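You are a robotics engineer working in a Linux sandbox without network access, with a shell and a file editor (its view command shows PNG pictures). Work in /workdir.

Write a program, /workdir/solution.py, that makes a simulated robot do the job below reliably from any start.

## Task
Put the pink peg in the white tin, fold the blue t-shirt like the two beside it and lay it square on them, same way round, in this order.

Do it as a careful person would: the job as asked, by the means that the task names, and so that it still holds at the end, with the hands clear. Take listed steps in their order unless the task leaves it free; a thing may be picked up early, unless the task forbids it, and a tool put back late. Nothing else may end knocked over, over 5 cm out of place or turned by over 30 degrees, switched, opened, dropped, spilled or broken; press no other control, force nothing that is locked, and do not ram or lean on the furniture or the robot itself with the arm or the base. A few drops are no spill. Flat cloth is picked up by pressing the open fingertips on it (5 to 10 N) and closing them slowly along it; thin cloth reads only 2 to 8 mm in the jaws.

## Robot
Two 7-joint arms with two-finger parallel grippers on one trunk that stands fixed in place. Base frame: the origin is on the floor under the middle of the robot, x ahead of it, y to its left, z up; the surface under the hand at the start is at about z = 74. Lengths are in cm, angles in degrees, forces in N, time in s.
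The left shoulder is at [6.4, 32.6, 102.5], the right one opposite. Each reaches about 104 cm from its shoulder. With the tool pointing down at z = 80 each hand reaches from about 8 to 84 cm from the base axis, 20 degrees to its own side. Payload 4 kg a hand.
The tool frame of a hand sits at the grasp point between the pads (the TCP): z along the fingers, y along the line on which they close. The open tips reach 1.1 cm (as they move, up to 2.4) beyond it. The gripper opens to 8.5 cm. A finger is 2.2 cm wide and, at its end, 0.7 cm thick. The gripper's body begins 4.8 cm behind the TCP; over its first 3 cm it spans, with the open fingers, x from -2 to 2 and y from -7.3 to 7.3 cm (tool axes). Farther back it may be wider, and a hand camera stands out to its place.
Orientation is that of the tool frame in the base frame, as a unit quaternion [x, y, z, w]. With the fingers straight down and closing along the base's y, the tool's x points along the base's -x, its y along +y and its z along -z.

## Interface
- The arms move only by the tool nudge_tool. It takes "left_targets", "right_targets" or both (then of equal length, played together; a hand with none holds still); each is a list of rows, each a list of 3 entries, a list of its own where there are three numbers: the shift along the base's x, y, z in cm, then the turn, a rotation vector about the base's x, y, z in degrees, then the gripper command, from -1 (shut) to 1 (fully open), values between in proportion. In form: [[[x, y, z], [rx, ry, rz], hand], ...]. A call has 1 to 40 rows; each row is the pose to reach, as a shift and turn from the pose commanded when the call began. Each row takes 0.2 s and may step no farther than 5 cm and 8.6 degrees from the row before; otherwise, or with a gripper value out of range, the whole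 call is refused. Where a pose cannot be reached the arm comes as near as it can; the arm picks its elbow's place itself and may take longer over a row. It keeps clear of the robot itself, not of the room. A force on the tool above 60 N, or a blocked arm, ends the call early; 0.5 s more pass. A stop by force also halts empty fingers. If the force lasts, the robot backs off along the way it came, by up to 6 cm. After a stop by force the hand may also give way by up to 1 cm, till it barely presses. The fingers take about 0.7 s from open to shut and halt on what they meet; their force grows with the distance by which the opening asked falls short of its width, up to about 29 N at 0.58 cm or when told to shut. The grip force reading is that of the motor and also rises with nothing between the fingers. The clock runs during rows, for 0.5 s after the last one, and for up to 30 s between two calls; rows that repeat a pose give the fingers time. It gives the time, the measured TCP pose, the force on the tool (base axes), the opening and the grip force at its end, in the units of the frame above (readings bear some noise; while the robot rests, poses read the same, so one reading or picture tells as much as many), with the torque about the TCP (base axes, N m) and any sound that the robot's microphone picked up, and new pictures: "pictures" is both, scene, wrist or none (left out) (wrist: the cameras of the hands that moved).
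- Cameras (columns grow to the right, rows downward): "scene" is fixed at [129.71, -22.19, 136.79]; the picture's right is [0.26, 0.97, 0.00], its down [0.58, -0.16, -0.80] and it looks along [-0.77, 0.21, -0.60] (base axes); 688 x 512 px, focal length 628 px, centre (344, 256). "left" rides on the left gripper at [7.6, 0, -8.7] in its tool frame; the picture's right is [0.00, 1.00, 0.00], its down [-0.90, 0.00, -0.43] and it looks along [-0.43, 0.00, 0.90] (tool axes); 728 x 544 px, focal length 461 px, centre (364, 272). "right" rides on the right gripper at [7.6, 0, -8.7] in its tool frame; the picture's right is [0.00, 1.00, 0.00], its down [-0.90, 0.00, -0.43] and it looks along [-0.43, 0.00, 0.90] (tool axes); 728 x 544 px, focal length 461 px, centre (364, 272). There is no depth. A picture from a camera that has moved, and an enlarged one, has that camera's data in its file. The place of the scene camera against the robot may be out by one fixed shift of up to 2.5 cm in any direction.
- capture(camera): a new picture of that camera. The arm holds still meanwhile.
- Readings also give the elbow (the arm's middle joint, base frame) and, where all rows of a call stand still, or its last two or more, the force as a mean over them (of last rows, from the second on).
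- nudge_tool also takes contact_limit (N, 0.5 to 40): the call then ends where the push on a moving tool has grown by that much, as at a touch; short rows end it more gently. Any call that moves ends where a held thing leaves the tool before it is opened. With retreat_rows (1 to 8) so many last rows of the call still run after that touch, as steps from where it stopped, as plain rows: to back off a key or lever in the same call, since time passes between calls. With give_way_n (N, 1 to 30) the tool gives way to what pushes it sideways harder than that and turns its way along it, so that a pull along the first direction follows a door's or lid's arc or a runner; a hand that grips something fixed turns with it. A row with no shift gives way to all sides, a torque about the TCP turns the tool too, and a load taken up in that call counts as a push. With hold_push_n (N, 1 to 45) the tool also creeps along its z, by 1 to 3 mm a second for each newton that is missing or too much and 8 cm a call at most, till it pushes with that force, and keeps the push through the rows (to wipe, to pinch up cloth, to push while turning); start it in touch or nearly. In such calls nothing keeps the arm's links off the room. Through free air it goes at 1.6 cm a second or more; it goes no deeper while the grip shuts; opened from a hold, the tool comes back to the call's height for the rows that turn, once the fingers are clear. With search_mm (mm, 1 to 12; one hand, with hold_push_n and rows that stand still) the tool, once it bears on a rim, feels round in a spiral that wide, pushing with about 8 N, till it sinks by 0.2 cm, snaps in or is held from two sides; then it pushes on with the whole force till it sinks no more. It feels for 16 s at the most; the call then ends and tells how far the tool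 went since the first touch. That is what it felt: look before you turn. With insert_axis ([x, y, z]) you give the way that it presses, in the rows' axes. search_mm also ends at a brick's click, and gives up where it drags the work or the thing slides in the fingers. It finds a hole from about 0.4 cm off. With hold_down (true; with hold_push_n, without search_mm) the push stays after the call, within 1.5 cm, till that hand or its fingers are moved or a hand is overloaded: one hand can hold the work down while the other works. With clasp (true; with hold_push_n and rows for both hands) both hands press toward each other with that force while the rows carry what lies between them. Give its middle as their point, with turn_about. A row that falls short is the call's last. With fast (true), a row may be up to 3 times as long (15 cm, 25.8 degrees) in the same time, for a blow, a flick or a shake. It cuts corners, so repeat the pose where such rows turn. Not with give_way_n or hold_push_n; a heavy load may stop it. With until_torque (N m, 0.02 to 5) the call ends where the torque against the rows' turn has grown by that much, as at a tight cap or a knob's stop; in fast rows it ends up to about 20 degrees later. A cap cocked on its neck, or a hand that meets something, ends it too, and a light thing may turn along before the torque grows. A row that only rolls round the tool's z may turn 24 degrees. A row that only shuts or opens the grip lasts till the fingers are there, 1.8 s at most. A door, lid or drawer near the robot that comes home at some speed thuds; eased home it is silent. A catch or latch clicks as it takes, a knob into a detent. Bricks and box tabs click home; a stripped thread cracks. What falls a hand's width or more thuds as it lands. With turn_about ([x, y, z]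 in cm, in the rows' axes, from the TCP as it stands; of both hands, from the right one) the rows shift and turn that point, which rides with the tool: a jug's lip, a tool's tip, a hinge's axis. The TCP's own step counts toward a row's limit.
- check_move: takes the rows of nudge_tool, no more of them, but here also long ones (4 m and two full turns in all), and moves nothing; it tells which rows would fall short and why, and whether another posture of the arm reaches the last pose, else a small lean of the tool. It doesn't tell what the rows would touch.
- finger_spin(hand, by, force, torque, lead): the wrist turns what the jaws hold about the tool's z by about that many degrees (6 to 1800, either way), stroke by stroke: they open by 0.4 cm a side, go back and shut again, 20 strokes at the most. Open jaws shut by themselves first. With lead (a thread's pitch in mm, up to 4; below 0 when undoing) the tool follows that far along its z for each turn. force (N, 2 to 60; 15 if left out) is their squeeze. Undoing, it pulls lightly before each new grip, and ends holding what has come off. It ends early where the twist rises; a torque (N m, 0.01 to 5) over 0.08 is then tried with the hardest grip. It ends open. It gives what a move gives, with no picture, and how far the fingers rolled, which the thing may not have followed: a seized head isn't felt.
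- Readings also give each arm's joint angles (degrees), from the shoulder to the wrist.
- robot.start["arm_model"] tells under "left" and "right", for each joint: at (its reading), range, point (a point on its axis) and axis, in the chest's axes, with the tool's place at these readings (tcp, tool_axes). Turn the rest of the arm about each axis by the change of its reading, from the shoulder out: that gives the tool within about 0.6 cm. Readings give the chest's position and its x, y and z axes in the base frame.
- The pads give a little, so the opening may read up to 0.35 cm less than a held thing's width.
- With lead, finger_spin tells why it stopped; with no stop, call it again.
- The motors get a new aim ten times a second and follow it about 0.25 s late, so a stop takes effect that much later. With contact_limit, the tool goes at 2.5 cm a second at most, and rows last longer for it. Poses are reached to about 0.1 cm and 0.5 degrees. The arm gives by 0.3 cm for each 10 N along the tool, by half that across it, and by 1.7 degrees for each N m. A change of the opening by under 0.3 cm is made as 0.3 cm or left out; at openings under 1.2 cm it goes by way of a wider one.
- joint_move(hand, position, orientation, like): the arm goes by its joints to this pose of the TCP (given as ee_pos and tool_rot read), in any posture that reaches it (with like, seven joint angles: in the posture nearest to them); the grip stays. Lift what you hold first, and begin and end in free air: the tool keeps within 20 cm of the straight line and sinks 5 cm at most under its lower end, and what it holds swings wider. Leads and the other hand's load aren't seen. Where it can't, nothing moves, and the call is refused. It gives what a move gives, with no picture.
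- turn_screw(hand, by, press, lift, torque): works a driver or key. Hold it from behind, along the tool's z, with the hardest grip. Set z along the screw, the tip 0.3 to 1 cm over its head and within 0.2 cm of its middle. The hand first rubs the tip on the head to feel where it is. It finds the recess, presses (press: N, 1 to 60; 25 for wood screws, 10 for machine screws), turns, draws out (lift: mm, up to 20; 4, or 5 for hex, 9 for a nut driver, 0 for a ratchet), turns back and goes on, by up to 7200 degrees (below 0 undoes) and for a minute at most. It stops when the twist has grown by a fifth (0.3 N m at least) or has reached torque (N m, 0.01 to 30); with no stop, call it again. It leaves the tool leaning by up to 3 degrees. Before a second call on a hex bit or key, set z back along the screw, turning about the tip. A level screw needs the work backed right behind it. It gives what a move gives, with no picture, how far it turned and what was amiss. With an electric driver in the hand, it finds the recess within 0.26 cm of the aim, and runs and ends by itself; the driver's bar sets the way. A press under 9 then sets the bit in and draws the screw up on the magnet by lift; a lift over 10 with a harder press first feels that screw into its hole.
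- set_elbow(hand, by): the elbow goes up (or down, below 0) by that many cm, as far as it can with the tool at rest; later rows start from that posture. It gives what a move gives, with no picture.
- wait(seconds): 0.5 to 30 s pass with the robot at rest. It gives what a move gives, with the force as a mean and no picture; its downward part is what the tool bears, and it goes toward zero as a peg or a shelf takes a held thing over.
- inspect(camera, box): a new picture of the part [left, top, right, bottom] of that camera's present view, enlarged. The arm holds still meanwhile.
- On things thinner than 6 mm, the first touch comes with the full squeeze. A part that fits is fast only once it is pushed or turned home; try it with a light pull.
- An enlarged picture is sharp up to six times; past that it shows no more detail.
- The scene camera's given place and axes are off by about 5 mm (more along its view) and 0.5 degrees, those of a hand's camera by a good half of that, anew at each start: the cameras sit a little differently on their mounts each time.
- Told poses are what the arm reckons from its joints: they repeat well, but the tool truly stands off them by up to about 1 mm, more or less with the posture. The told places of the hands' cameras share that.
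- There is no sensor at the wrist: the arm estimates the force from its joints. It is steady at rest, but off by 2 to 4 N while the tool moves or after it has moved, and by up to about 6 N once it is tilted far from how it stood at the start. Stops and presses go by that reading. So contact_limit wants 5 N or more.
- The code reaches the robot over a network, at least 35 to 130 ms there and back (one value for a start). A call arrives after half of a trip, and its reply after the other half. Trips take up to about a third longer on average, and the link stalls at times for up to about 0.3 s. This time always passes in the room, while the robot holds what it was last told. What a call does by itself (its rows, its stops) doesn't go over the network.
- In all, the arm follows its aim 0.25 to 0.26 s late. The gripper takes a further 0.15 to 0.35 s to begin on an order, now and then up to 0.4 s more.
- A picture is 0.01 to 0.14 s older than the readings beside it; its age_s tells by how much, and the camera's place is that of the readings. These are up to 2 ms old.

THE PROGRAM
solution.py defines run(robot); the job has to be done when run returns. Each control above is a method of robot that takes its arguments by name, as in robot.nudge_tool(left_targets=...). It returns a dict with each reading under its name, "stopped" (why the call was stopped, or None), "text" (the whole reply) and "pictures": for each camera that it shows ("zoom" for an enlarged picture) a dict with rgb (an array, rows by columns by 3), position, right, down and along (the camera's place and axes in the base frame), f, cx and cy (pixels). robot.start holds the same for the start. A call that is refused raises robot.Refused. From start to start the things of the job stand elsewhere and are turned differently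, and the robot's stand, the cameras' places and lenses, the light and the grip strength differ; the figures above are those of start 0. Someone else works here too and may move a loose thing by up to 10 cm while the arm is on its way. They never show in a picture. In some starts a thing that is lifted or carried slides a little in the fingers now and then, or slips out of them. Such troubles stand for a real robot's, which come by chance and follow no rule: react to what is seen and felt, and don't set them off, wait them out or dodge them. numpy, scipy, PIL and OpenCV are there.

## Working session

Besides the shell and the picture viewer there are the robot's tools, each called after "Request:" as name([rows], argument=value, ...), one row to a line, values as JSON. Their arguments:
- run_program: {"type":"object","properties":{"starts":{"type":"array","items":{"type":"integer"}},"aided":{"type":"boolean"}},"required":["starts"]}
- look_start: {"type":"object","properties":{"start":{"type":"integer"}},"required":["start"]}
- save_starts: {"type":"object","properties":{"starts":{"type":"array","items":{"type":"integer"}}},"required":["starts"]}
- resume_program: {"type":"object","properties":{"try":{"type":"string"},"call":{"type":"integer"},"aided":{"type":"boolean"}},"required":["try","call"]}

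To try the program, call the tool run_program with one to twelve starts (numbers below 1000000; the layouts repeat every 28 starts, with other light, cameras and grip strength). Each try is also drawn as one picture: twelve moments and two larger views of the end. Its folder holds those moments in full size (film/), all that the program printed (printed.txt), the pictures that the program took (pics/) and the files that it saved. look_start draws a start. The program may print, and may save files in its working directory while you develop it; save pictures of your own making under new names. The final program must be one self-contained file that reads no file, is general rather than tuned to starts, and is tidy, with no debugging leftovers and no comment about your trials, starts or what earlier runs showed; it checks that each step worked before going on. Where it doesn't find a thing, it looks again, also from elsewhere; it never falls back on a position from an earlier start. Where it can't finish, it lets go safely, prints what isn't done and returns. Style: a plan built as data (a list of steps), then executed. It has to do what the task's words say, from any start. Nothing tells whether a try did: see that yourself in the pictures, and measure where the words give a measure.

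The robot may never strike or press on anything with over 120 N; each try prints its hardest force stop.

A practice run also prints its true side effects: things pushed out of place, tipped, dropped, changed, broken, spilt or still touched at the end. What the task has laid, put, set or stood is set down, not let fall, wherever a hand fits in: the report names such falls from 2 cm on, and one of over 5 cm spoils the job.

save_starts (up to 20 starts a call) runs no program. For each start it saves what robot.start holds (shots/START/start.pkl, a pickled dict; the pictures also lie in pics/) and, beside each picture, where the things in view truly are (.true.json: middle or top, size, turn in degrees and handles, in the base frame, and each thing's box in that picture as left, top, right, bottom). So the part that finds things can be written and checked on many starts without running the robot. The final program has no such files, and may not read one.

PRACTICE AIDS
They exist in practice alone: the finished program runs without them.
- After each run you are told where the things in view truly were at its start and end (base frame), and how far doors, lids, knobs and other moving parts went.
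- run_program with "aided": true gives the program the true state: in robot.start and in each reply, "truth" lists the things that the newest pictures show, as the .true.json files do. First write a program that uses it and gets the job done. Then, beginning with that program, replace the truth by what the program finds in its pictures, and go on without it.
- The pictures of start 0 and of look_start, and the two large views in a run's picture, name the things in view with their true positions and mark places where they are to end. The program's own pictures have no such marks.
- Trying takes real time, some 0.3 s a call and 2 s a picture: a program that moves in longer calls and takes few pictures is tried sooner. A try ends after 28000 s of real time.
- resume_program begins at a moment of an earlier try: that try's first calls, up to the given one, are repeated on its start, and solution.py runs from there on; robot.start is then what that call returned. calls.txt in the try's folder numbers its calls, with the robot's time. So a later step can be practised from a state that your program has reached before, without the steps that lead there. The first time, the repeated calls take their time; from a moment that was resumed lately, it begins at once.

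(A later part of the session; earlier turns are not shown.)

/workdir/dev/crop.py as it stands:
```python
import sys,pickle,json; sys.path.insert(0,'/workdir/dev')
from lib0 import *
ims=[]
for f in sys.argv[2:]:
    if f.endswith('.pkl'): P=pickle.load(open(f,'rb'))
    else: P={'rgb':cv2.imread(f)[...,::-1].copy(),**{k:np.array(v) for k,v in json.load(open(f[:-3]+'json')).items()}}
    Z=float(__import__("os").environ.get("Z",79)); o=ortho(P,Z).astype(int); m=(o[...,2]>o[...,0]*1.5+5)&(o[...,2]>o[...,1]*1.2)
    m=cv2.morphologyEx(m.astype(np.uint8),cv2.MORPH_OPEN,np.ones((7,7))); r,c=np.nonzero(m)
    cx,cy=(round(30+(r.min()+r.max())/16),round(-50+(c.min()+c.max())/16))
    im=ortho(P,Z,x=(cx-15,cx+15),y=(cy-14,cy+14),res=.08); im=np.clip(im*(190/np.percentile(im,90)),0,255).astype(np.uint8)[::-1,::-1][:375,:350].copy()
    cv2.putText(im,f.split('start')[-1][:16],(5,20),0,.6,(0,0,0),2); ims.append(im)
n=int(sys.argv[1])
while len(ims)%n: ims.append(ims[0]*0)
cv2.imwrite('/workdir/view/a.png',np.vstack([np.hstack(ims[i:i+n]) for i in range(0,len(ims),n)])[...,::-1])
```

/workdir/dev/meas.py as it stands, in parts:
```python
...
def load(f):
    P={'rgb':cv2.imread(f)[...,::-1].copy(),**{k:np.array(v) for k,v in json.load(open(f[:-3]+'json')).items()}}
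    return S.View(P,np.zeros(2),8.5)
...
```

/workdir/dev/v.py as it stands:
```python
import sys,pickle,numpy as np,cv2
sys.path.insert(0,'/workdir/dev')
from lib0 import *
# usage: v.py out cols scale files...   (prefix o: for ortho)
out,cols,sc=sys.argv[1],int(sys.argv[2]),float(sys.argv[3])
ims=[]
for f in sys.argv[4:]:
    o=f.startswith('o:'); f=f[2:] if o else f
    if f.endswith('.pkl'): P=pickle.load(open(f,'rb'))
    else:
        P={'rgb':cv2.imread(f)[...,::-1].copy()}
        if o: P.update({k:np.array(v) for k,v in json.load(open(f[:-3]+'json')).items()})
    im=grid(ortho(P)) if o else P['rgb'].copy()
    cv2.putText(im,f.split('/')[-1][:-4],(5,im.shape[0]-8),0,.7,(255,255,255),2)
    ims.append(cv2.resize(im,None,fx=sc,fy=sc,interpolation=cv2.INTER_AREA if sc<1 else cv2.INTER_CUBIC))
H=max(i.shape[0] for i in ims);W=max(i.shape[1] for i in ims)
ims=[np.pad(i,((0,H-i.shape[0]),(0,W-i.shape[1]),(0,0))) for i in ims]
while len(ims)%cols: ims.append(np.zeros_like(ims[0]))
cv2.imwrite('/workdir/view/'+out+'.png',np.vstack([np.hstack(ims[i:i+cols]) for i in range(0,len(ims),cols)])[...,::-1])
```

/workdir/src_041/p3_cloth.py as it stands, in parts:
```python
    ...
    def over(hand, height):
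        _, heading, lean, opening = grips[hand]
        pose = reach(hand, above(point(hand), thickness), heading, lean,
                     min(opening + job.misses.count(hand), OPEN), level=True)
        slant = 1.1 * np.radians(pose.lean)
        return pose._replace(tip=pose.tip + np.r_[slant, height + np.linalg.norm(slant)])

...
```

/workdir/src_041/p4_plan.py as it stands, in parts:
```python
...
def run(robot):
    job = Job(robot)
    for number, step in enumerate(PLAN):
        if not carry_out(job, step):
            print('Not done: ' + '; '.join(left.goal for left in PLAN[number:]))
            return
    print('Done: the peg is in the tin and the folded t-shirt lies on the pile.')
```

Request:
run_program(starts=[340,341,342,343,344,345,346,347,348,349,350,351])

```text
start 340: the program ran to its end; ended at 276 s after 129 calls; force stops 0; side effects: none; picture: runs/041_start340/film.png
truly, at the start (base frame, cm): pink peg middle [53.3, 32.2, 74.7], turned -61.0 degrees; pelota tin top [77.2, -29.5, 74.4], turned -90.0 degrees; blue t-shirt middle [70.3, 8.2, 75.0], its own corners (two of the hem, then the upper outer ends) [[64.1, 21.5, 74.2], [52.7, 1.9, 74.2], [75.2, -14.7, 74.3], [71.6, 26.3, 74.1]], the middle of its top edge [87.0, 9.0, 74.2], 58% lying open; folded red t-shirt middle [54.7, -27.6, 77.1], turned -88.0 degrees; folded yellow t-shirt middle [55.7, -27.1, 75.0], turned -90.0 degrees; white tin middle [77.2, -29.5, 75.5], turned -90.0 degrees; wing nut middle [48.5, 51.3, 75.2], turned -90.0 degrees; wing nut middle [54.0, 51.3, 75.2], turned -90.0 degrees; buffer middle [42.9, 51.7, 74.6], turned -90.0 degrees; buffer middle [37.7, 51.7, 74.6], turned -90.0 degrees; wing nut middle [59.5, 51.3, 75.2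], turned -90.0 degrees; buffer middle [32.5, 51.7, 74.6], turned -90.0 degrees
truly, at the end (base frame, cm): pink peg middle [76.9, -29.5, 75.1], turned 91.0 degrees; pelota tin top [77.2, -29.5, 74.4], turned -90.0 degrees; blue t-shirt middle [53.3, -26.7, 79.5], its own corners (two of the hem, then the upper outer ends) [[61.4, -24.7, 79.0], [62.4, -28.8, 78.4], [55.1, -19.6, 80.4], [52.3, -23.5, 79.2]], the middle of its top edge [63.0, -26.5, 78.3], 25% lying open; wing nut middle [48.5, 51.3, 75.2], turned -90.0 degrees; wing nut middle [54.0, 51.3, 75.2], turned -90.0 degrees; buffer middle [42.9, 51.7, 74.6], turned -90.0 degrees; buffer middle [37.7, 51.7, 74.6], turned -90.0 degrees; buffer middle [32.5, 51.7, 74.6], turned -90.0 degrees; folded red t-shirt middle [54.7, -27.6, 77.1], turned -88.0 degrees; folded yellow t-shirt middle [55.7, -27.1, 75.0], turned -90.0 degrees
Done: the peg is in the tin and the folded t-shirt lies on the pile.

start 341: the program ran to its end; ended at 264 s after 129 calls; force stops 0; side effects: none; picture: runs/041_start341/film.png
truly, at the start (base frame, cm): pink peg middle [58.1, 32.8, 74.7], turned 160.0 degrees; pelota tin top [77.2, -29.5, 74.4], turned -90.0 degrees; blue t-shirt middle [67.0, 12.4, 75.0], its own corners (two of the hem, then the upper outer ends) [[59.0, 24.7, 74.2], [50.4, 3.8, 74.2], [74.9, -9.7, 74.3], [65.9, 30.5, 74.1]], the middle of its top edge [83.4, 15.4, 74.2], 58% lying open; wing nut middle [54.0, 51.3, 75.2], turned -90.0 degrees; wing nut middle [48.5, 51.3, 75.2], turned -90.0 degrees; wing nut middle [59.5, 51.3, 75.2], turned -90.0 degrees; buffer middle [42.9, 51.7, 74.6], turned -90.0 degrees; folded red t-shirt middle [56.2, -31.4, 77.1], turned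 -88.0 degrees; buffer middle [37.7, 51.7, 74.6], turned -90.0 degrees; folded yellow t-shirt middle [57.2, -30.9, 75.0], turned -90.0 degrees; buffer middle [32.5, 51.7, 74.6], turned -90.0 degrees; drum head middle [57.5, 65.0, 75.1], turned -90.0 degrees; bearing ring middle [37.5, 64.0, 75.0], turned -90.0 degrees
truly, at the end (base frame, cm): pink peg middle [77.0, -29.2, 75.1], turned -90.0 degrees; pelota tin top [77.2, -29.5, 74.4], turned -90.0 degrees; blue t-shirt middle [55.2, -31.6, 79.4], its own corners (two of the hem, then the upper outer ends) [[63.7, -29.1, 79.0], [63.1, -34.6, 78.6], [57.6, -25.7, 80.0], [55.5, -28.7, 79.0]], the middle of its top edge [65.2, -32.7, 78.4], 25% lying open; wing nut middle [48.5, 51.3, 75.2], turned -90.0 degrees; wing nut middle [54.0, 51.3, 75.2], turned -90.0 degrees; buffer middle [42.9, 51.7, 74.6], turned -90.0 degrees; buffer middle [37.7, 51.7, 74.6], turned -90.0 degrees; wing nut middle [59.5, 51.3, 75.2], turned -90.0 degrees; buffer middle [32.5, 51.7, 74.6], turned -90.0 degrees; bearing ring middle [37.5, 64.0, 75.0], turned -90.0 degrees; folded red t-shirt middle [56.2, -31.4, 77.1], turned -88.0 degrees; drum head middle [57.5, 65.0, 75.1], turned -90.0 degrees; folded yellow t-shirt middle [57.2, -30.9, 75.0], turned -90.0 degrees
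Done: the peg is in the tin and the folded t-shirt lies on the pile.

start 342: the program ran to its end; ended at 274 s after 129 calls; force stops 0; side effects: none; picture: runs/041_start342/film.png
truly, at the start (base frame, cm): pink peg middle [61.1, 40.1, 74.7], turned -5.0 degrees; pelota tin top [77.2, -24.5, 74.4], turned -90.0 degrees; blue t-shirt middle [67.5, 13.3, 75.0], its own corners (two of the hem, then the upper outer ends) [[58.5, 25.0, 74.2], [51.7, 3.4, 74.2], [77.2, -8.0, 74.3], [64.9, 31.3, 74.1]], the middle of its top edge [83.6, 17.7, 74.2], 58% lying open; folded red t-shirt middle [55.1, -25.9, 77.1], turned -93.0 degrees; folded yellow t-shirt middle [56.1, -25.9, 75.0], turned -96.0 degrees; white tin middle [77.2, -24.5, 75.5], turned -90.0 degrees; wing nut middle [48.5, 56.3, 75.2], turned -90.0 degrees; wing nut middle [54.0, 56.3, 75.2], turned -90.0 degrees; buffer middle [42.9, 56.7, 74.6], turned -90.0 degrees; wing nut middle [59.5, 56.3, 75.2], turned -90.0 degrees
truly, at the end (base frame, cm): pink peg middle [77.2, -24.6, 75.1], turned 89.0 degrees; pelota tin top [77.2, -24.5, 74.4], turned -90.0 degrees; blue t-shirt middle [55.0, -25.5, 79.4], its own corners (two of the hem, then the upper outer ends) [[63.9, -22.3, 79.8], [62.5, -26.7, 78.9], [56.4, -19.9, 80.4], [58.3, -27.3, 79.0]], the middle of its top edge [65.1, -26.8, 78.3], 24% lying open; wing nut middle [48.5, 56.3, 75.2], turned -90.0 degrees; wing nut middle [54.0, 56.3, 75.2], turned -90.0 degrees; buffer middle [42.9, 56.7, 74.6], turned -90.0 degrees; folded red t-shirt middle [55.1, -25.9, 77.1], turned -93.0 degrees; folded yellow t-shirt middle [56.1, -25.9, 75.0], turned -96.0 degrees
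Done: the peg is in the tin and the folded t-shirt lies on the pile.

start 343: the program ran to its end; ended at 277 s after 129 calls; force stops 0; side effects: none; picture: runs/041_start343/film.png
truly, at the start (base frame, cm): pink peg middle [51.6, 37.2, 74.7], turned 138.0 degrees; pelota tin top [72.2, -29.5, 74.4], turned -90.0 degrees; blue t-shirt middle [56.6, 11.2, 75.0], its own corners (two of the hem, then the upper outer ends) [[48.8, 23.7, 74.2], [39.8, 2.9, 74.2], [64.0, -11.0, 74.3], [55.8, 29.3, 74.1]], the middle of its top edge [73.0, 13.9, 74.2], 58% lying open; folded red t-shirt middle [50.4, -27.6, 77.1], turned -87.0 degrees; folded yellow t-shirt middle [51.4, -27.1, 75.0], turned -90.0 degrees; white tin middle [72.2, -29.5, 75.5], turned -90.0 degrees; wing nut middle [49.0, 51.3, 75.2], turned -90.0 degrees; wing nut middle [43.5, 51.3, 75.2], turned -90.0 degrees; wing nut middle [54.5, 51.3, 75.2], turned -90.0 degrees; buffer middle [37.9, 51.7, 74.6], turned -90.0 degrees; buffer middle [32.7, 51.7, 74.6], turned -90.0 degrees
truly, at the end (base frame, cm): pink peg middle [72.4, -29.3, 75.1], turned -90.0 degrees; pelota tin top [72.2, -29.5, 74.4], turned -90.0 degrees; blue t-shirt middle [50.1, -27.5, 79.4], its own corners (two of the hem, then the upper outer ends) [[59.2, -25.9, 78.6], [57.9, -30.1, 78.8], [52.0, -21.7, 79.8], [49.4, -23.8, 79.1]], the middle of its top edge [60.0, -27.8, 78.6], 24% lying open; wing nut middle [49.0, 51.3, 75.2], turned -90.0 degrees; wing nut middle [43.5, 51.3, 75.2], turned -90.0 degrees; wing nut middle [54.5, 51.3, 75.2], turned -90.0 degrees; buffer middle [37.9, 51.7, 74.6], turned -90.0 degrees; buffer middle [32.7, 51.7, 74.6], turned -90.0 degrees; buffer middle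 [27.5, 51.7, 74.6], turned -90.0 degrees; drum head middle [52.5, 65.0, 75.1], turned -90.0 degrees; folded red t-shirt middle [50.4, -27.6, 77.1], turned -87.0 degrees; bearing ring middle [32.5, 64.0, 75.0], turned -90.0 degrees; folded yellow t-shirt middle [51.4, -27.1, 75.0], turned -90.0 degrees
Done: the peg is in the tin and the folded t-shirt lies on the pile.

start 344: the program ran to its end; ended at 262 s after 129 calls; force stops 0; side effects: none; picture: runs/041_start344/film.png
truly, at the start (base frame, cm): pink peg middle [51.4, 27.6, 74.7], turned 28.0 degrees; pelota tin top [77.2, -29.5, 74.4], turned -90.0 degrees; blue t-shirt middle [66.3, 7.9, 75.0], its own corners (two of the hem, then the upper outer ends) [[59.5, 20.9, 74.2], [49.0, 0.8, 74.2], [72.1, -14.8, 74.3], [66.9, 26.0, 74.1]], the middle of its top edge [83.0, 9.4, 74.2], 58% lying open; folded red t-shirt middle [56.9, -30.0, 77.1], turned -88.0 degrees; folded yellow t-shirt middle [57.9, -29.5, 75.0], turned -90.0 degrees; wing nut middle [48.5, 51.3, 75.2], turned -90.0 degrees; wing nut middle [54.0, 51.3, 75.2], turned -90.0 degrees; wing nut middle [59.5, 51.3, 75.2], turned -90.0 degrees
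truly, at the end (base frame, cm): pink peg middle [76.9, -29.4, 75.1], turned 91.0 degrees; pelota tin top [77.2, -29.5, 74.4], turned -90.0 degrees; blue t-shirt middle [55.9, -29.6, 79.4], its own corners (two of the hem, then the upper outer ends) [[63.3, -29.0, 79.3], [63.6, -31.2, 78.9], [57.1, -23.0, 80.0], [57.2, -28.2, 78.9]], the middle of its top edge [66.1, -29.8, 78.3], 25% lying open; wing nut middle [48.5, 51.3, 75.2], turned -90.0 degrees; folded red t-shirt middle [56.9, -30.0, 77.1], turned -88.0 degrees; folded yellow t-shirt middle [57.9, -29.5, 75.0], turned -90.0 degrees
Done: the peg is in the tin and the folded t-shirt lies on the pile.

start 345: the program ran to its end; ended at 273 s after 127 calls; force stops 0; side effects: none; picture: runs/041_start345/film.png
truly, at the start (base frame, cm): pink peg middle [44.4, 35.5, 74.7], turned 174.0 degrees; pelota tin top [72.2, -24.5, 74.4], turned -90.0 degrees; blue t-shirt middle [54.5, 13.3, 75.0], its own corners (two of the hem, then the upper outer ends) [[48.0, 26.5, 74.2], [37.0, 6.7, 74.2], [59.7, -9.6, 74.3], [55.4, 31.4, 74.1]], the middle of its top edge [71.1, 14.4, 74.2], 58% lying open; folded red t-shirt middle [52.1, -25.1, 77.1], turned -86.0 degrees; folded yellow t-shirt middle [53.3, -24.5, 75.0], turned -89.0 degrees; white tin middle [72.2, -24.5, 75.5], turned -90.0 degrees; wing nut middle [49.0, 56.3, 75.2], turned -90.0 degrees; wing nut middle [43.5, 56.3, 75.2], turned -90.0 degrees; wing nut middle [54.5, 56.3, 75.2], turned -90.0 degrees; buffer middle [37.9, 56.7, 74.6], turned -90.0 degrees
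truly, at the end (base frame, cm): pink peg middle [72.1, -24.5, 75.1], turned -92.0 degrees; pelota tin top [72.2, -24.5, 74.4], turned -90.0 degrees; blue t-shirt middle [51.7, -25.6, 79.3], its own corners (two of the hem, then the upper outer ends) [[61.6, -22.9, 78.8], [60.5, -27.0, 78.8], [51.0, -19.6, 80.3], [54.7, -29.9, 79.3]], the middle of its top edge [61.4, -26.5, 78.9], 25% lying open; wing nut middle [49.0, 56.3, 75.2], turned -90.0 degrees; wing nut middle [43.5, 56.3, 75.2], turned -90.0 degrees; folded red t-shirt middle [52.1, -25.1, 77.1], turned -86.0 degrees; folded yellow t-shirt middle [53.3, -24.5, 75.0], turned -89.0 degrees
Done: the peg is in the tin and the folded t-shirt lies on the pile.

start 346: the program ran to its end; ended at 275 s after 132 calls; force stops 0; side effects: none; picture: runs/041_start346/film.png
truly, at the start (base frame, cm): pink peg middle [49.7, 26.2, 74.7], turned 93.0 degrees; pelota tin top [77.2, -29.5, 74.4], turned -90.0 degrees; blue t-shirt middle [59.8, 6.2, 75.0], its own corners (two of the hem, then the upper outer ends) [[51.5, 18.4, 74.2], [43.3, -2.7, 74.2], [68.1, -15.7, 74.3], [58.3, 24.3, 74.1]], the middle of its top edge [76.1, 9.5, 74.2], 58% lying open; folded red t-shirt middle [56.0, -31.0, 77.1], turned -77.0 degrees; folded yellow t-shirt middle [57.0, -29.7, 75.0], turned -80.0 degrees; wing nut middle [48.5, 51.3, 75.2], turned -90.0 degrees; wing nut middle [54.0, 51.3, 75.2], turned -90.0 degrees; wing nut middle [59.5, 51.3, 75.2], turned -90.0 degrees; buffer middle [42.9, 51.7, 74.6], turned -90.0 degrees; buffer middle [37.7, 51.7, 74.6], turned -90.0 degrees
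truly, at the end (base frame, cm): pink peg middle [77.1, -29.4, 75.1], turned -89.0 degrees; pelota tin top [77.2, -29.5, 74.4], turned -90.0 degrees; blue t-shirt middle [55.3, -31.2, 79.5], its own corners (two of the hem, then the upper outer ends) [[63.1, -22.3, 79.6], [62.8, -29.5, 78.7], [58.3, -28.6, 80.7], [57.5, -28.1, 80.4]], the middle of its top edge [64.4, -28.0, 78.6], 26% lying open; wing nut middle [48.5, 51.3, 75.2], turned -90.0 degrees; wing nut middle [54.0, 51.3, 75.2], turned -90.0 degrees; buffer middle [42.9, 51.7, 74.6], turned -90.0 degrees; buffer middle [37.7, 51.7, 74.6], turned -90.0 degrees; wing nut middle [59.5, 51.3, 75.2], turned -90.0 degrees; buffer middle [32.5, 51.7, 74.6], turned -90.0 degrees; bearing ring middle [37.5, 64.0, 75.0], turned -90.0 degrees; folded red t-shirt middle [56.0, -30.9, 77.1], turned -77.0 degrees; drum head middle [57.5, 65.0, 75.1], turned -90.0 degrees; folded yellow t-shirt middle [57.0, -29.7, 75.0], turned -80.0 degrees
Done: the peg is in the tin and the folded t-shirt lies on the pile.

start 347: the program ran to its end; ended at 268 s after 134 calls; force stops 0; side effects: none; picture: runs/041_start347/film.png
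truly, at the start (base frame, cm): pink peg middle [52.0, 33.2, 74.7], turned -168.0 degrees; pelota tin top [77.2, -24.5, 74.4], turned -90.0 degrees; blue t-shirt middle [60.4, 13.5, 75.0], its own corners (two of the hem, then the upper outer ends) [[52.5, 25.9, 74.2], [43.8, 5.0, 74.2], [68.2, -8.6, 74.3], [59.3, 31.6, 74.1]], the middle of its top edge [76.9, 16.5, 74.2], 58% lying open; folded red t-shirt middle [55.1, -22.2, 77.1], turned -88.0 degrees; folded yellow t-shirt middle [56.2, -21.7, 75.0], turned -90.0 degrees; wing nut middle [48.5, 56.3, 75.2], turned -90.0 degrees; white tin middle [77.2, -24.5, 75.5], turned -90.0 degrees; wing nut middle [54.0, 56.3, 75.2], turned -90.0 degrees; buffer middle [42.9, 56.7, 74.6], turned -90.0 degrees; wing nut middle [59.5, 56.3, 75.2], turned -90.0 degrees; buffer middle [37.7, 56.7, 74.6], turned -90.0 degrees
truly, at the end (base frame, cm): pink peg middle [76.9, -24.3, 75.1], turned -88.0 degrees; pelota tin top [76.9, -24.5, 74.4], turned -90.0 degrees; blue t-shirt middle [54.8, -22.1, 79.3], its own corners (two of the hem, then the upper outer ends) [[63.3, -18.3, 78.8], [63.8, -22.8, 78.5], [56.1, -16.6, 80.1], [59.4, -24.6, 79.3]], the middle of its top edge [65.6, -23.2, 78.3], 28% lying open; folded red t-shirt middle [55.1, -22.2, 77.1], turned -88.0 degrees; folded yellow t-shirt middle [56.2, -21.7, 75.0], turned -90.0 degrees
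Done: the peg is in the tin and the folded t-shirt lies on the pile.

start 348: the program ran to its end; ended at 258 s after 127 calls; force stops 0; side effects: none; picture: runs/041_start348/film.png
truly, at the start (base frame, cm): pink peg middle [62.4, 43.1, 74.7], turned -47.0 degrees; pelota tin top [72.2, -24.5, 74.4], turned -90.0 degrees; blue t-shirt middle [60.3, 14.1, 75.0], its own corners (two of the hem, then the upper outer ends) [[52.9, 26.8, 74.2], [43.3, 6.3, 74.2], [67.2, -8.3, 74.3], [60.0, 32.3, 74.1]], the middle of its top edge [76.9, 16.4, 74.2], 58% lying open; folded red t-shirt middle [51.5, -26.8, 77.1], turned -89.0 degrees; folded yellow t-shirt middle [52.5, -26.5, 75.0], turned -92.0 degrees; white tin middle [72.2, -24.5, 75.5], turned -90.0 degrees; wing nut middle [49.0, 56.3, 75.2], turned -90.0 degrees; wing nut middle [43.5, 56.3, 75.2], turned -90.0 degrees; wing nut middle [54.5, 56.3, 75.2], turned -90.0 degrees
truly, at the end (base frame, cm): pink peg middle [72.1, -24.5, 75.1], turned 88.0 degrees; pelota tin top [72.2, -24.5, 74.4], turned -90.0 degrees; blue t-shirt middle [50.2, -26.3, 79.3], its own corners (two of the hem, then the upper outer ends) [[58.7, -25.2, 79.1], [56.7, -27.7, 78.7], [50.1, -21.7, 79.8], [50.7, -23.0, 79.1]], the middle of its top edge [61.0, -26.0, 78.3], 26% lying open; wing nut middle [49.0, 56.3, 75.2], turned -90.0 degrees; wing nut middle [43.5, 56.3, 75.2], turned -90.0 degrees; wing nut middle [54.5, 56.3, 75.2], turned -90.0 degrees; folded red t-shirt middle [51.5, -26.8, 77.1], turned -89.0 degrees; folded yellow t-shirt middle [52.5, -26.5, 75.0], turned -92.0 degrees
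Done: the peg is in the tin and the folded t-shirt lies on the pile.

start 349: the program ran to its end; ended at 275 s after 139 calls; force stops 0; side effects: none; picture: runs/041_start349/film.png
truly, at the start (base frame, cm): pink peg middle [46.5, 33.4, 74.7], turned 143.0 degrees; pelota tin top [72.2, -34.5, 74.4], turned -90.0 degrees; blue t-shirt middle [62.1, 7.1, 75.0], its own corners (two of the hem, then the upper outer ends) [[54.3, 19.6, 74.2], [45.3, -1.2, 74.2], [69.5, -15.1, 74.3], [61.3, 25.3, 74.1]], the middle of its top edge [78.5, 9.8, 74.2], 58% lying open; folded red t-shirt middle [49.7, -31.4, 77.1], turned -88.0 degrees; folded yellow t-shirt middle [50.7, -31.0, 75.0], turned -91.0 degrees; wing nut middle [49.0, 46.3, 75.2], turned -90.0 degrees; wing nut middle [54.5, 46.3, 75.2], turned -90.0 degrees; wing nut middle [43.5, 46.3, 75.2], turned -90.0 degrees; buffer middle [37.9, 46.7, 74.6], turned -90.0 degrees; buffer middle [32.7, 46.7, 74.6], turned -90.0 degrees
truly, at the end (base frame, cm): pink peg middle [71.6, -34.4, 75.1], turned -90.0 degrees; pelota tin top [72.2, -34.5, 74.4], turned -90.0 degrees; blue t-shirt middle [48.7, -31.5, 79.3], its own corners (two of the hem, then the upper outer ends) [[57.9, -26.2, 79.3], [55.5, -31.0, 80.1], [50.3, -26.3, 80.0], [50.3, -29.4, 78.6]], the middle of its top edge [59.2, -31.9, 78.3], 27% lying open; wing nut middle [49.0, 46.3, 75.2], turned -90.0 degrees; wing nut middle [43.5, 46.3, 75.2], turned -90.0 degrees; wing nut middle [54.5, 46.3, 75.2], turned -90.0 degrees; buffer middle [37.9, 46.7, 74.6], turned -90.0 degrees; buffer middle [32.7, 46.7, 74.6], turned -90.0 degrees; buffer middle [27.5, 46.7, 74.6], turned -90.0 degrees; drum head middle [52.5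, 60.0, 75.1], turned -90.0 degrees; bearing ring middle [32.5, 59.0, 75.0], turned -90.0 degrees; folded red t-shirt middle [49.7, -31.4, 77.1], turned -88.0 degrees; folded yellow t-shirt middle [50.7, -31.0, 75.0], turned -91.0 degrees
Setback: the fingers did not close on the peg
Done: the peg is in the tin and the folded t-shirt lies on the pile.

start 350: the program ran to its end; ended at 268 s after 127 calls; force stops 0; side effects: none; picture: runs/041_start350/film.png
truly, at the start (base frame, cm): pink peg middle [45.7, 21.8, 74.7], turned 33.0 degrees; pelota tin top [72.2, -34.5, 74.4], turned -90.0 degrees; blue t-shirt middle [64.6, 3.7, 75.0], its own corners (two of the hem, then the upper outer ends) [[56.2, 15.9, 74.2], [48.2, -5.3, 74.2], [73.0, -18.1, 74.3], [62.9, 21.9, 74.1]], the middle of its top edge [80.9, 7.2, 74.2], 58% lying open; folded red t-shirt middle [48.9, -30.5, 77.1], turned -89.0 degrees; folded yellow t-shirt middle [49.9, -30.1, 75.0], turned -91.0 degrees; wing nut middle [54.5, 46.3, 75.2], turned -90.0 degrees; wing nut middle [49.0, 46.3, 75.2], turned -90.0 degrees; wing nut middle [43.5, 46.3, 75.2], turned -90.0 degrees; buffer middle [37.9, 46.7, 74.6], turned -90.0 degrees; white tin middle [72.2, -34.5, 75.5], turned -90.0 degrees; drum head middle [52.5, 60.0, 75.1], turned -90.0 degrees; buffer middle [27.5, 46.7, 74.6], turned -90.0 degrees; bearing ring middle [32.5, 59.0, 75.0], turned -90.0 degrees
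truly, at the end (base frame, cm): pink peg middle [71.9, -34.5, 75.1], turned 90.0 degrees; pelota tin top [72.2, -34.5, 74.4], turned -90.0 degrees; blue t-shirt middle [48.6, -30.0, 79.5], its own corners (two of the hem, then the upper outer ends) [[57.4, -23.0, 78.9], [55.0, -31.8, 78.7], [51.2, -25.4, 80.7], [51.0, -32.1, 78.6]], the middle of its top edge [58.0, -30.5, 78.3], 26% lying open; wing nut middle [49.0, 46.3, 75.2], turned -90.0 degrees; wing nut middle [43.5, 46.3, 75.2], turned -90.0 degrees; wing nut middle [54.5, 46.3, 75.2], turned -90.0 degrees; buffer middle [37.9, 46.7, 74.6], turned -90.0 degrees; buffer middle [32.7, 46.7, 74.6], turned -90.0 degrees; buffer middle [27.5, 46.7, 74.6], turned -90.0 degrees; drum head middle [52.5, 60.0, 75.1], turned -90.0 degrees; bearing ring middle [32.5, 59.0, 75.0], turned -90.0 degrees; folded red t-shirt middle [48.9, -30.5, 77.1], turned -89.0 degrees; folded yellow t-shirt middle [49.9, -30.1, 75.0], turned -91.0 degrees
Done: the peg is in the tin and the folded t-shirt lies on the pile.

start 351: the program ran to its end; ended at 272 s after 129 calls; force stops 0; side effects: none; picture: runs/041_start351/film.png
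truly, at the start (base frame, cm): pink peg middle [58.0, 41.5, 74.7], turned 139.0 degrees; pelota tin top [72.2, -19.5, 74.4], turned -90.0 degrees; blue t-shirt middle [58.7, 22.8, 75.1], its own corners (two of the hem, then the upper outer ends) [[52.4, 36.1, 74.2], [40.9, 16.7, 74.2], [63.3, -0.2, 74.3], [60.0, 40.5, 76.0]], the middle of its top edge [75.4, 23.4, 74.2], 58% lying open; folded red t-shirt middle [49.9, -18.4, 77.1], turned -94.0 degrees; folded yellow t-shirt middle [50.9, -18.4, 75.0], turned -96.0 degrees; white tin middle [72.2, -19.5, 75.5], turned -90.0 degrees
truly, at the end (base frame, cm): pink peg middle [72.1, -19.5, 75.1], turned -91.0 degrees; pelota tin top [72.2, -19.5, 74.4], turned -90.0 degrees; blue t-shirt middle [49.4, -18.5, 79.3], its own corners (two of the hem, then the upper outer ends) [[57.7, -16.8, 78.8], [56.9, -21.7, 78.7], [49.3, -13.7, 79.9], [52.6, -16.9, 78.7]], the middle of its top edge [59.9, -19.1, 78.4], 27% lying open; folded red t-shirt middle [49.9, -18.4, 77.1], turned -94.0 degrees; folded yellow t-shirt middle [50.9, -18.4, 75.0], turned -96.0 degrees
Done: the peg is in the tin and the folded t-shirt lies on the pile.
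```

```bash
cd /workdir && python dev/meas.py final_041.py 041; F=$(for d in runs/041_start*; do ls $d/pics/*.png | tail -1; done); python dev/crop.py 4 $F
```

```text
041 340  size 21.0 x 18.4 (pile 21.5 x 17.8) edges [-0.2 -0.3  0.9 -0.3] rot -0 out [0.6 0.5] collar -0.6 246 
041 341  size 21.8 x 18.3 (pile 21.7 x 17.8) edges [ 0.  -0.2  0.   0.8] rot -2 out [0.2 1.3] collar 1.1 241 
041 342  size 20.6 x 18.6 (pile 21.5 x 17.6) edges [-1.   0.6  0.4  0.6] rot 3 out [0.2 0.7] collar 0.8 262 
041 343  size 21.2 x 18.6 (pile 21.8 x 17.9) edges [-0.9  0.5  0.3  0.3] rot -2 out [0.1 0.6] collar -1.0 261 
041 344  size 21.5 x 18.3 (pile 21.5 x 17.7) edges [-0.3  0.3  0.5  0.1] rot -0 out [0.2 0.7] collar -0.2 275 
041 345  size 20.8 x 19.1 (pile 21.6 x 17.8) edges [-0.9  0.  -0.2  1.5] rot 0 out [0.1 0.9] collar 0.7 246 
041 346  size 21.5 x 19.4 (pile 21.5 x 17.6) edges [-0.3  0.4  0.7  1.1] rot 2 out [0.9 1.2] collar -0.7 249 
041 347  size 22.4 x 19.5 (pile 21.6 x 17.8) edges [-0.6  1.5  0.8  1. ] rot 1 out [0.2 0.4] collar 1.6 262 
041 348  size 21.9 x 18.6 (pile 21.5 x 17.6) edges [0.3 0.1 0.8 0.7] rot 3 out [0.1 0.3] collar 0.8 263 
041 349  size 22.0 x 20.1 (pile 21.8 x 17.9) edges [0.1 0.5 0.6 1.6] rot 3 out [0.3 0.4] collar 0.5 252 
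041 350  size 20.6 x 19.8 (pile 21.6 x 17.8) edges [-1.  -0.1  1.5  0.5] rot -1 out [0.3 0.5] collar -0.6 196 
041 351  size 21.5 x 19.5 (pile 21.9 x 17.8) edges [-0.7  0.6  0.4  1.4] rot 4 out [0.1 0.7] collar -0.2 276 
```

View /workdir/view/a.png

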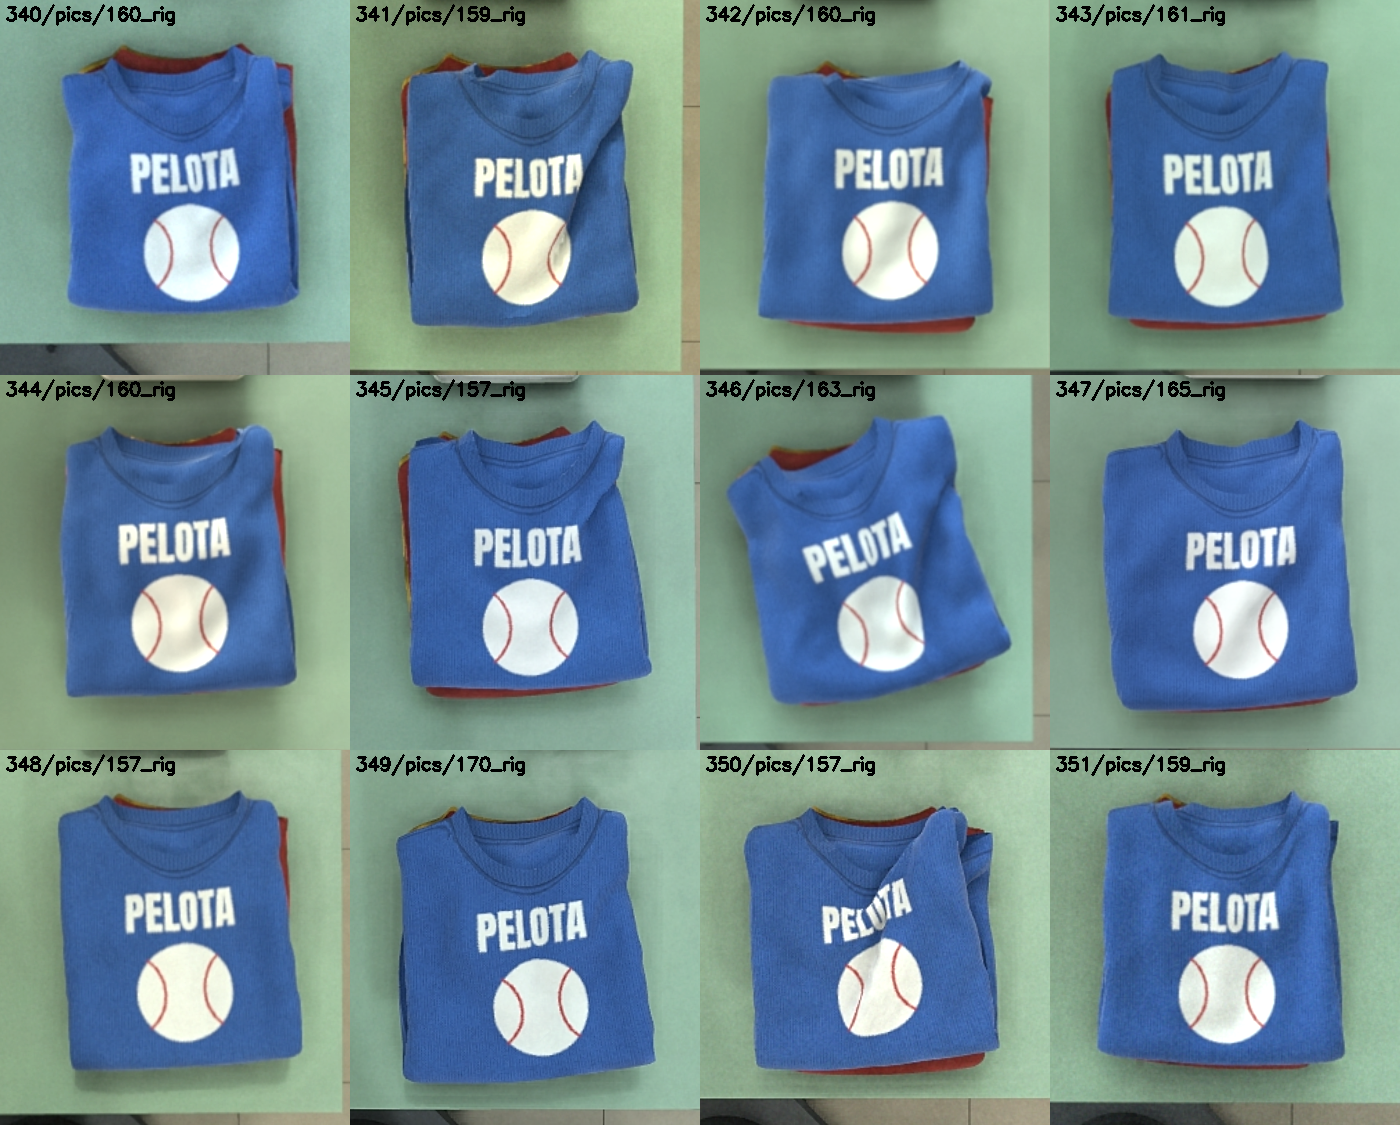

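```bash
cd /workdir && cat dev/crop.py; for s in 341 345 346 350; do ls runs/041_start$s/pics/*.png | tail -14 | xargs -n1 basename | tr '\n' ' '; echo; done; tail -45 runs/041_start350/calls.txt | cut -c1-150
```

```text
import sys,pickle,json; sys.path.insert(0,'/workdir/dev')
from lib0 import *
ims=[]
for f in sys.argv[2:]:
    if f.endswith('.pkl'): P=pickle.load(open(f,'rb'))
    else: P={'rgb':cv2.imread(f)[...,::-1].copy(),**{k:np.array(v) for k,v in json.load(open(f[:-3]+'json')).items()}}
    Z=float(__import__("os").environ.get("Z",79)); o=ortho(P,Z).astype(int); m=(o[...,2]>o[...,0]*1.5+5)&(o[...,2]>o[...,1]*1.2)
    m=cv2.morphologyEx(m.astype(np.uint8),cv2.MORPH_OPEN,np.ones((7,7))); r,c=np.nonzero(m)
    cx,cy=(round(30+(r.min()+r.max())/16),round(-50+(c.min()+c.max())/16))
    im=ortho(P,Z,x=(cx-15,cx+15),y=(cy-14,cy+14),res=.08); im=np.clip(im*(190/np.percentile(im,90)),0,255).astype(np.uint8)[::-1,::-1][:375,:350].copy()
    cv2.putText(im,f.split('start')[-1][:16],(5,20),0,.6,(0,0,0),2); ims.append(im)
n=int(sys.argv[1])
while len(ims)%n: ims.append(ims[0]*0)
cv2.imwrite('/workdir/view/a.png',np.vstack([np.hstack(ims[i:i+n]) for i in range(0,len(ims),n)])[...,::-1])
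091_left.png 096_left.png 097_right.png 109_left.png 114_left.png 115_right.png 128_right.png 130_right.png 134_left.png 135_right.png 141_left.png 144_left.png 157_right.png 159_right.png 
089_left.png 094_left.png 095_right.png 107_left.png 112_left.png 113_right.png 125_left.png 127_right.png 132_left.png 133_right.png 139_left.png 141_left.png 155_right.png 157_right.png 
091_left.png 096_left.png 097_right.png 108_left.png 113_left.png 114_right.png 127_right.png 129_right.png 133_left.png 134_right.png 140_left.png 143_left.png 156_right.png 163_right.png 
089_left.png 094_left.png 095_right.png 107_left.png 112_left.png 113_right.png 126_right.png 128_right.png 132_left.png 133_right.png 139_left.png 142_left.png 155_right.png 157_right.png 
83 162.6 s nudge_tool
84 167.6 s nudge_tool
85 167.7 s capture
86 170.3 s joint_move
87 171.8 s joint_move
88 178.2 s nudge_tool
89 178.3 s capture
90 178.5 s capture
91 179.8 s nudge_tool
92 182.6 s nudge_tool
93 184.8 s nudge_tool
94 185.6 s nudge_tool
95 189.9 s nudge_tool
96 191.3 s nudge_tool
97 193.0 s nudge_tool
98 194.0 s nudge_tool
99 200.6 s nudge_tool
100 200.7 s capture
101 203.2 s nudge_tool
102 203.3 s capture
103 204.9 s joint_move
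104 207.4 s joint_move
105 210.9 s nudge_tool
106 211.1 s capture
107 211.2 s capture
108 212.5 s nudge_tool
109 215.3 s nudge_tool
110 219.3 s nudge_tool
111 221.3 s nudge_tool
112 221.5 s capture
113 227.7 s nudge_tool
114 227.9 s capture
115 231.4 s nudge_tool
116 233.4 s nudge_tool
117 234.6 s nudge_tool
118 236.4 s nudge_tool
119 242.0 s nudge_tool
120 250.9 s nudge_tool
121 259.5 s nudge_tool
122 262.7 s nudge_tool
123 263.7 s nudge_tool
124 266.1 s nudge_tool
125 266.2 s capture
126 267.5 s nudge_tool
127 267.6 s capture
```

```bash
cd /workdir && cat > dev/k3u.py <<'E'
# montage of the picture after the half fold (7th or 8th from the end) for unaided runs
import sys,glob,json,subprocess,os,numpy as np
F=[]
for d in sorted(sum([glob.glob(f'/workdir/runs/{r}*') for r in sys.argv[2:]],[])):
    fs=sorted(glob.glob(d+'/pics/*.png')); over=[f for f in fs if (j:=json.load(open(f[:-3]+'json')))['position'][2]>120 and j['along'][2]<-.99]
    F.append(over[int(sys.argv[1])])
subprocess.run(['python','/workdir/dev/crop.py','4']+F,env={**os.environ,'Z':'75'})
E
python dev/k3u.py -4 041
```

```text
(no output)
```

View /workdir/view/a.png

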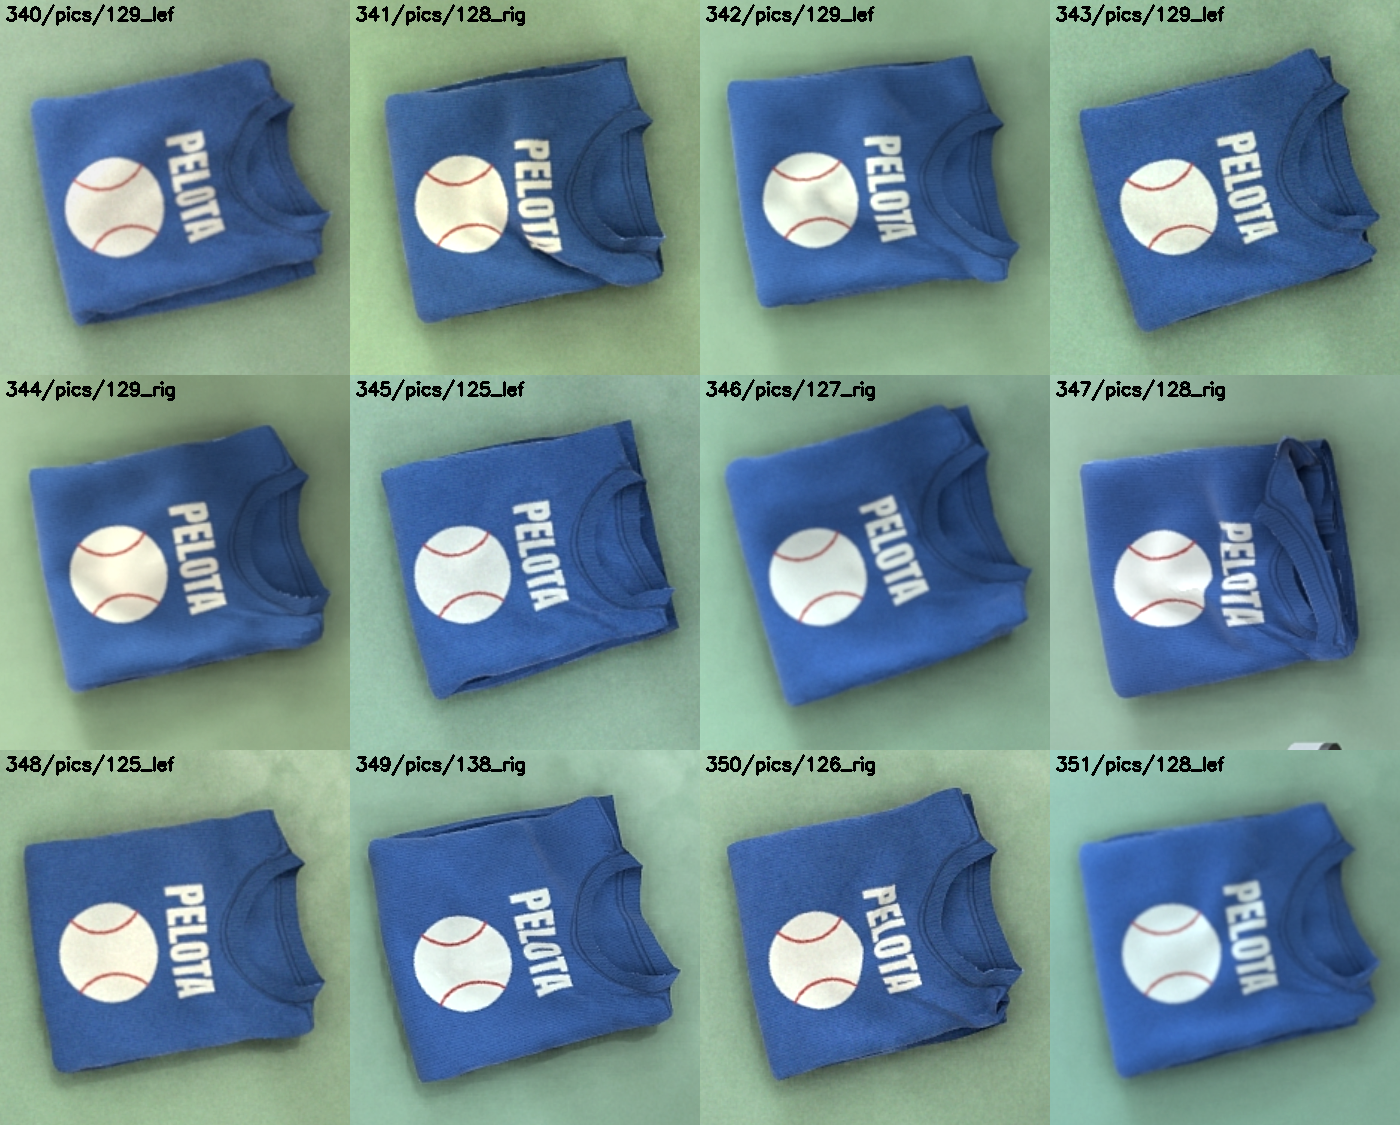

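```bash
cd /workdir && python dev/v.py a 3 0.72 runs/041_start350/pics/{133_right,139_left,142_left}.png runs/041_start346/pics/{134_right,140_left,143_left}.png runs/041_start348/pics/{132_right,138_left,141_left}.png 2>&1 | tail -2; ls runs/041_start348/pics | grep png | tail -8; ls runs/041_start350/film
```

```text
             ~~~~~~~~~~~~~^^^^^^^^^^
TypeError: 'NoneType' object is not subscriptable
125_left.png
128_right.png
132_left.png
133_right.png
139_left.png
142_left.png
155_right.png
157_right.png
00_0s.png
01_25s.png
02_46s.png
03_57s.png
04_77s.png
05_96s.png
06_116s.png
07_143s.png
08_170s.png
09_190s.png
10_228s.png
11_268s.png
```

```bash
cd /workdir && python dev/v.py a 3 0.72 runs/041_start350/pics/{133_right,139_left,142_left}.png runs/041_start346/pics/{134_right,140_left,143_left}.png runs/041_start348/pics/{133_right,139_left,142_left}.png
```

```text
(no output)
```

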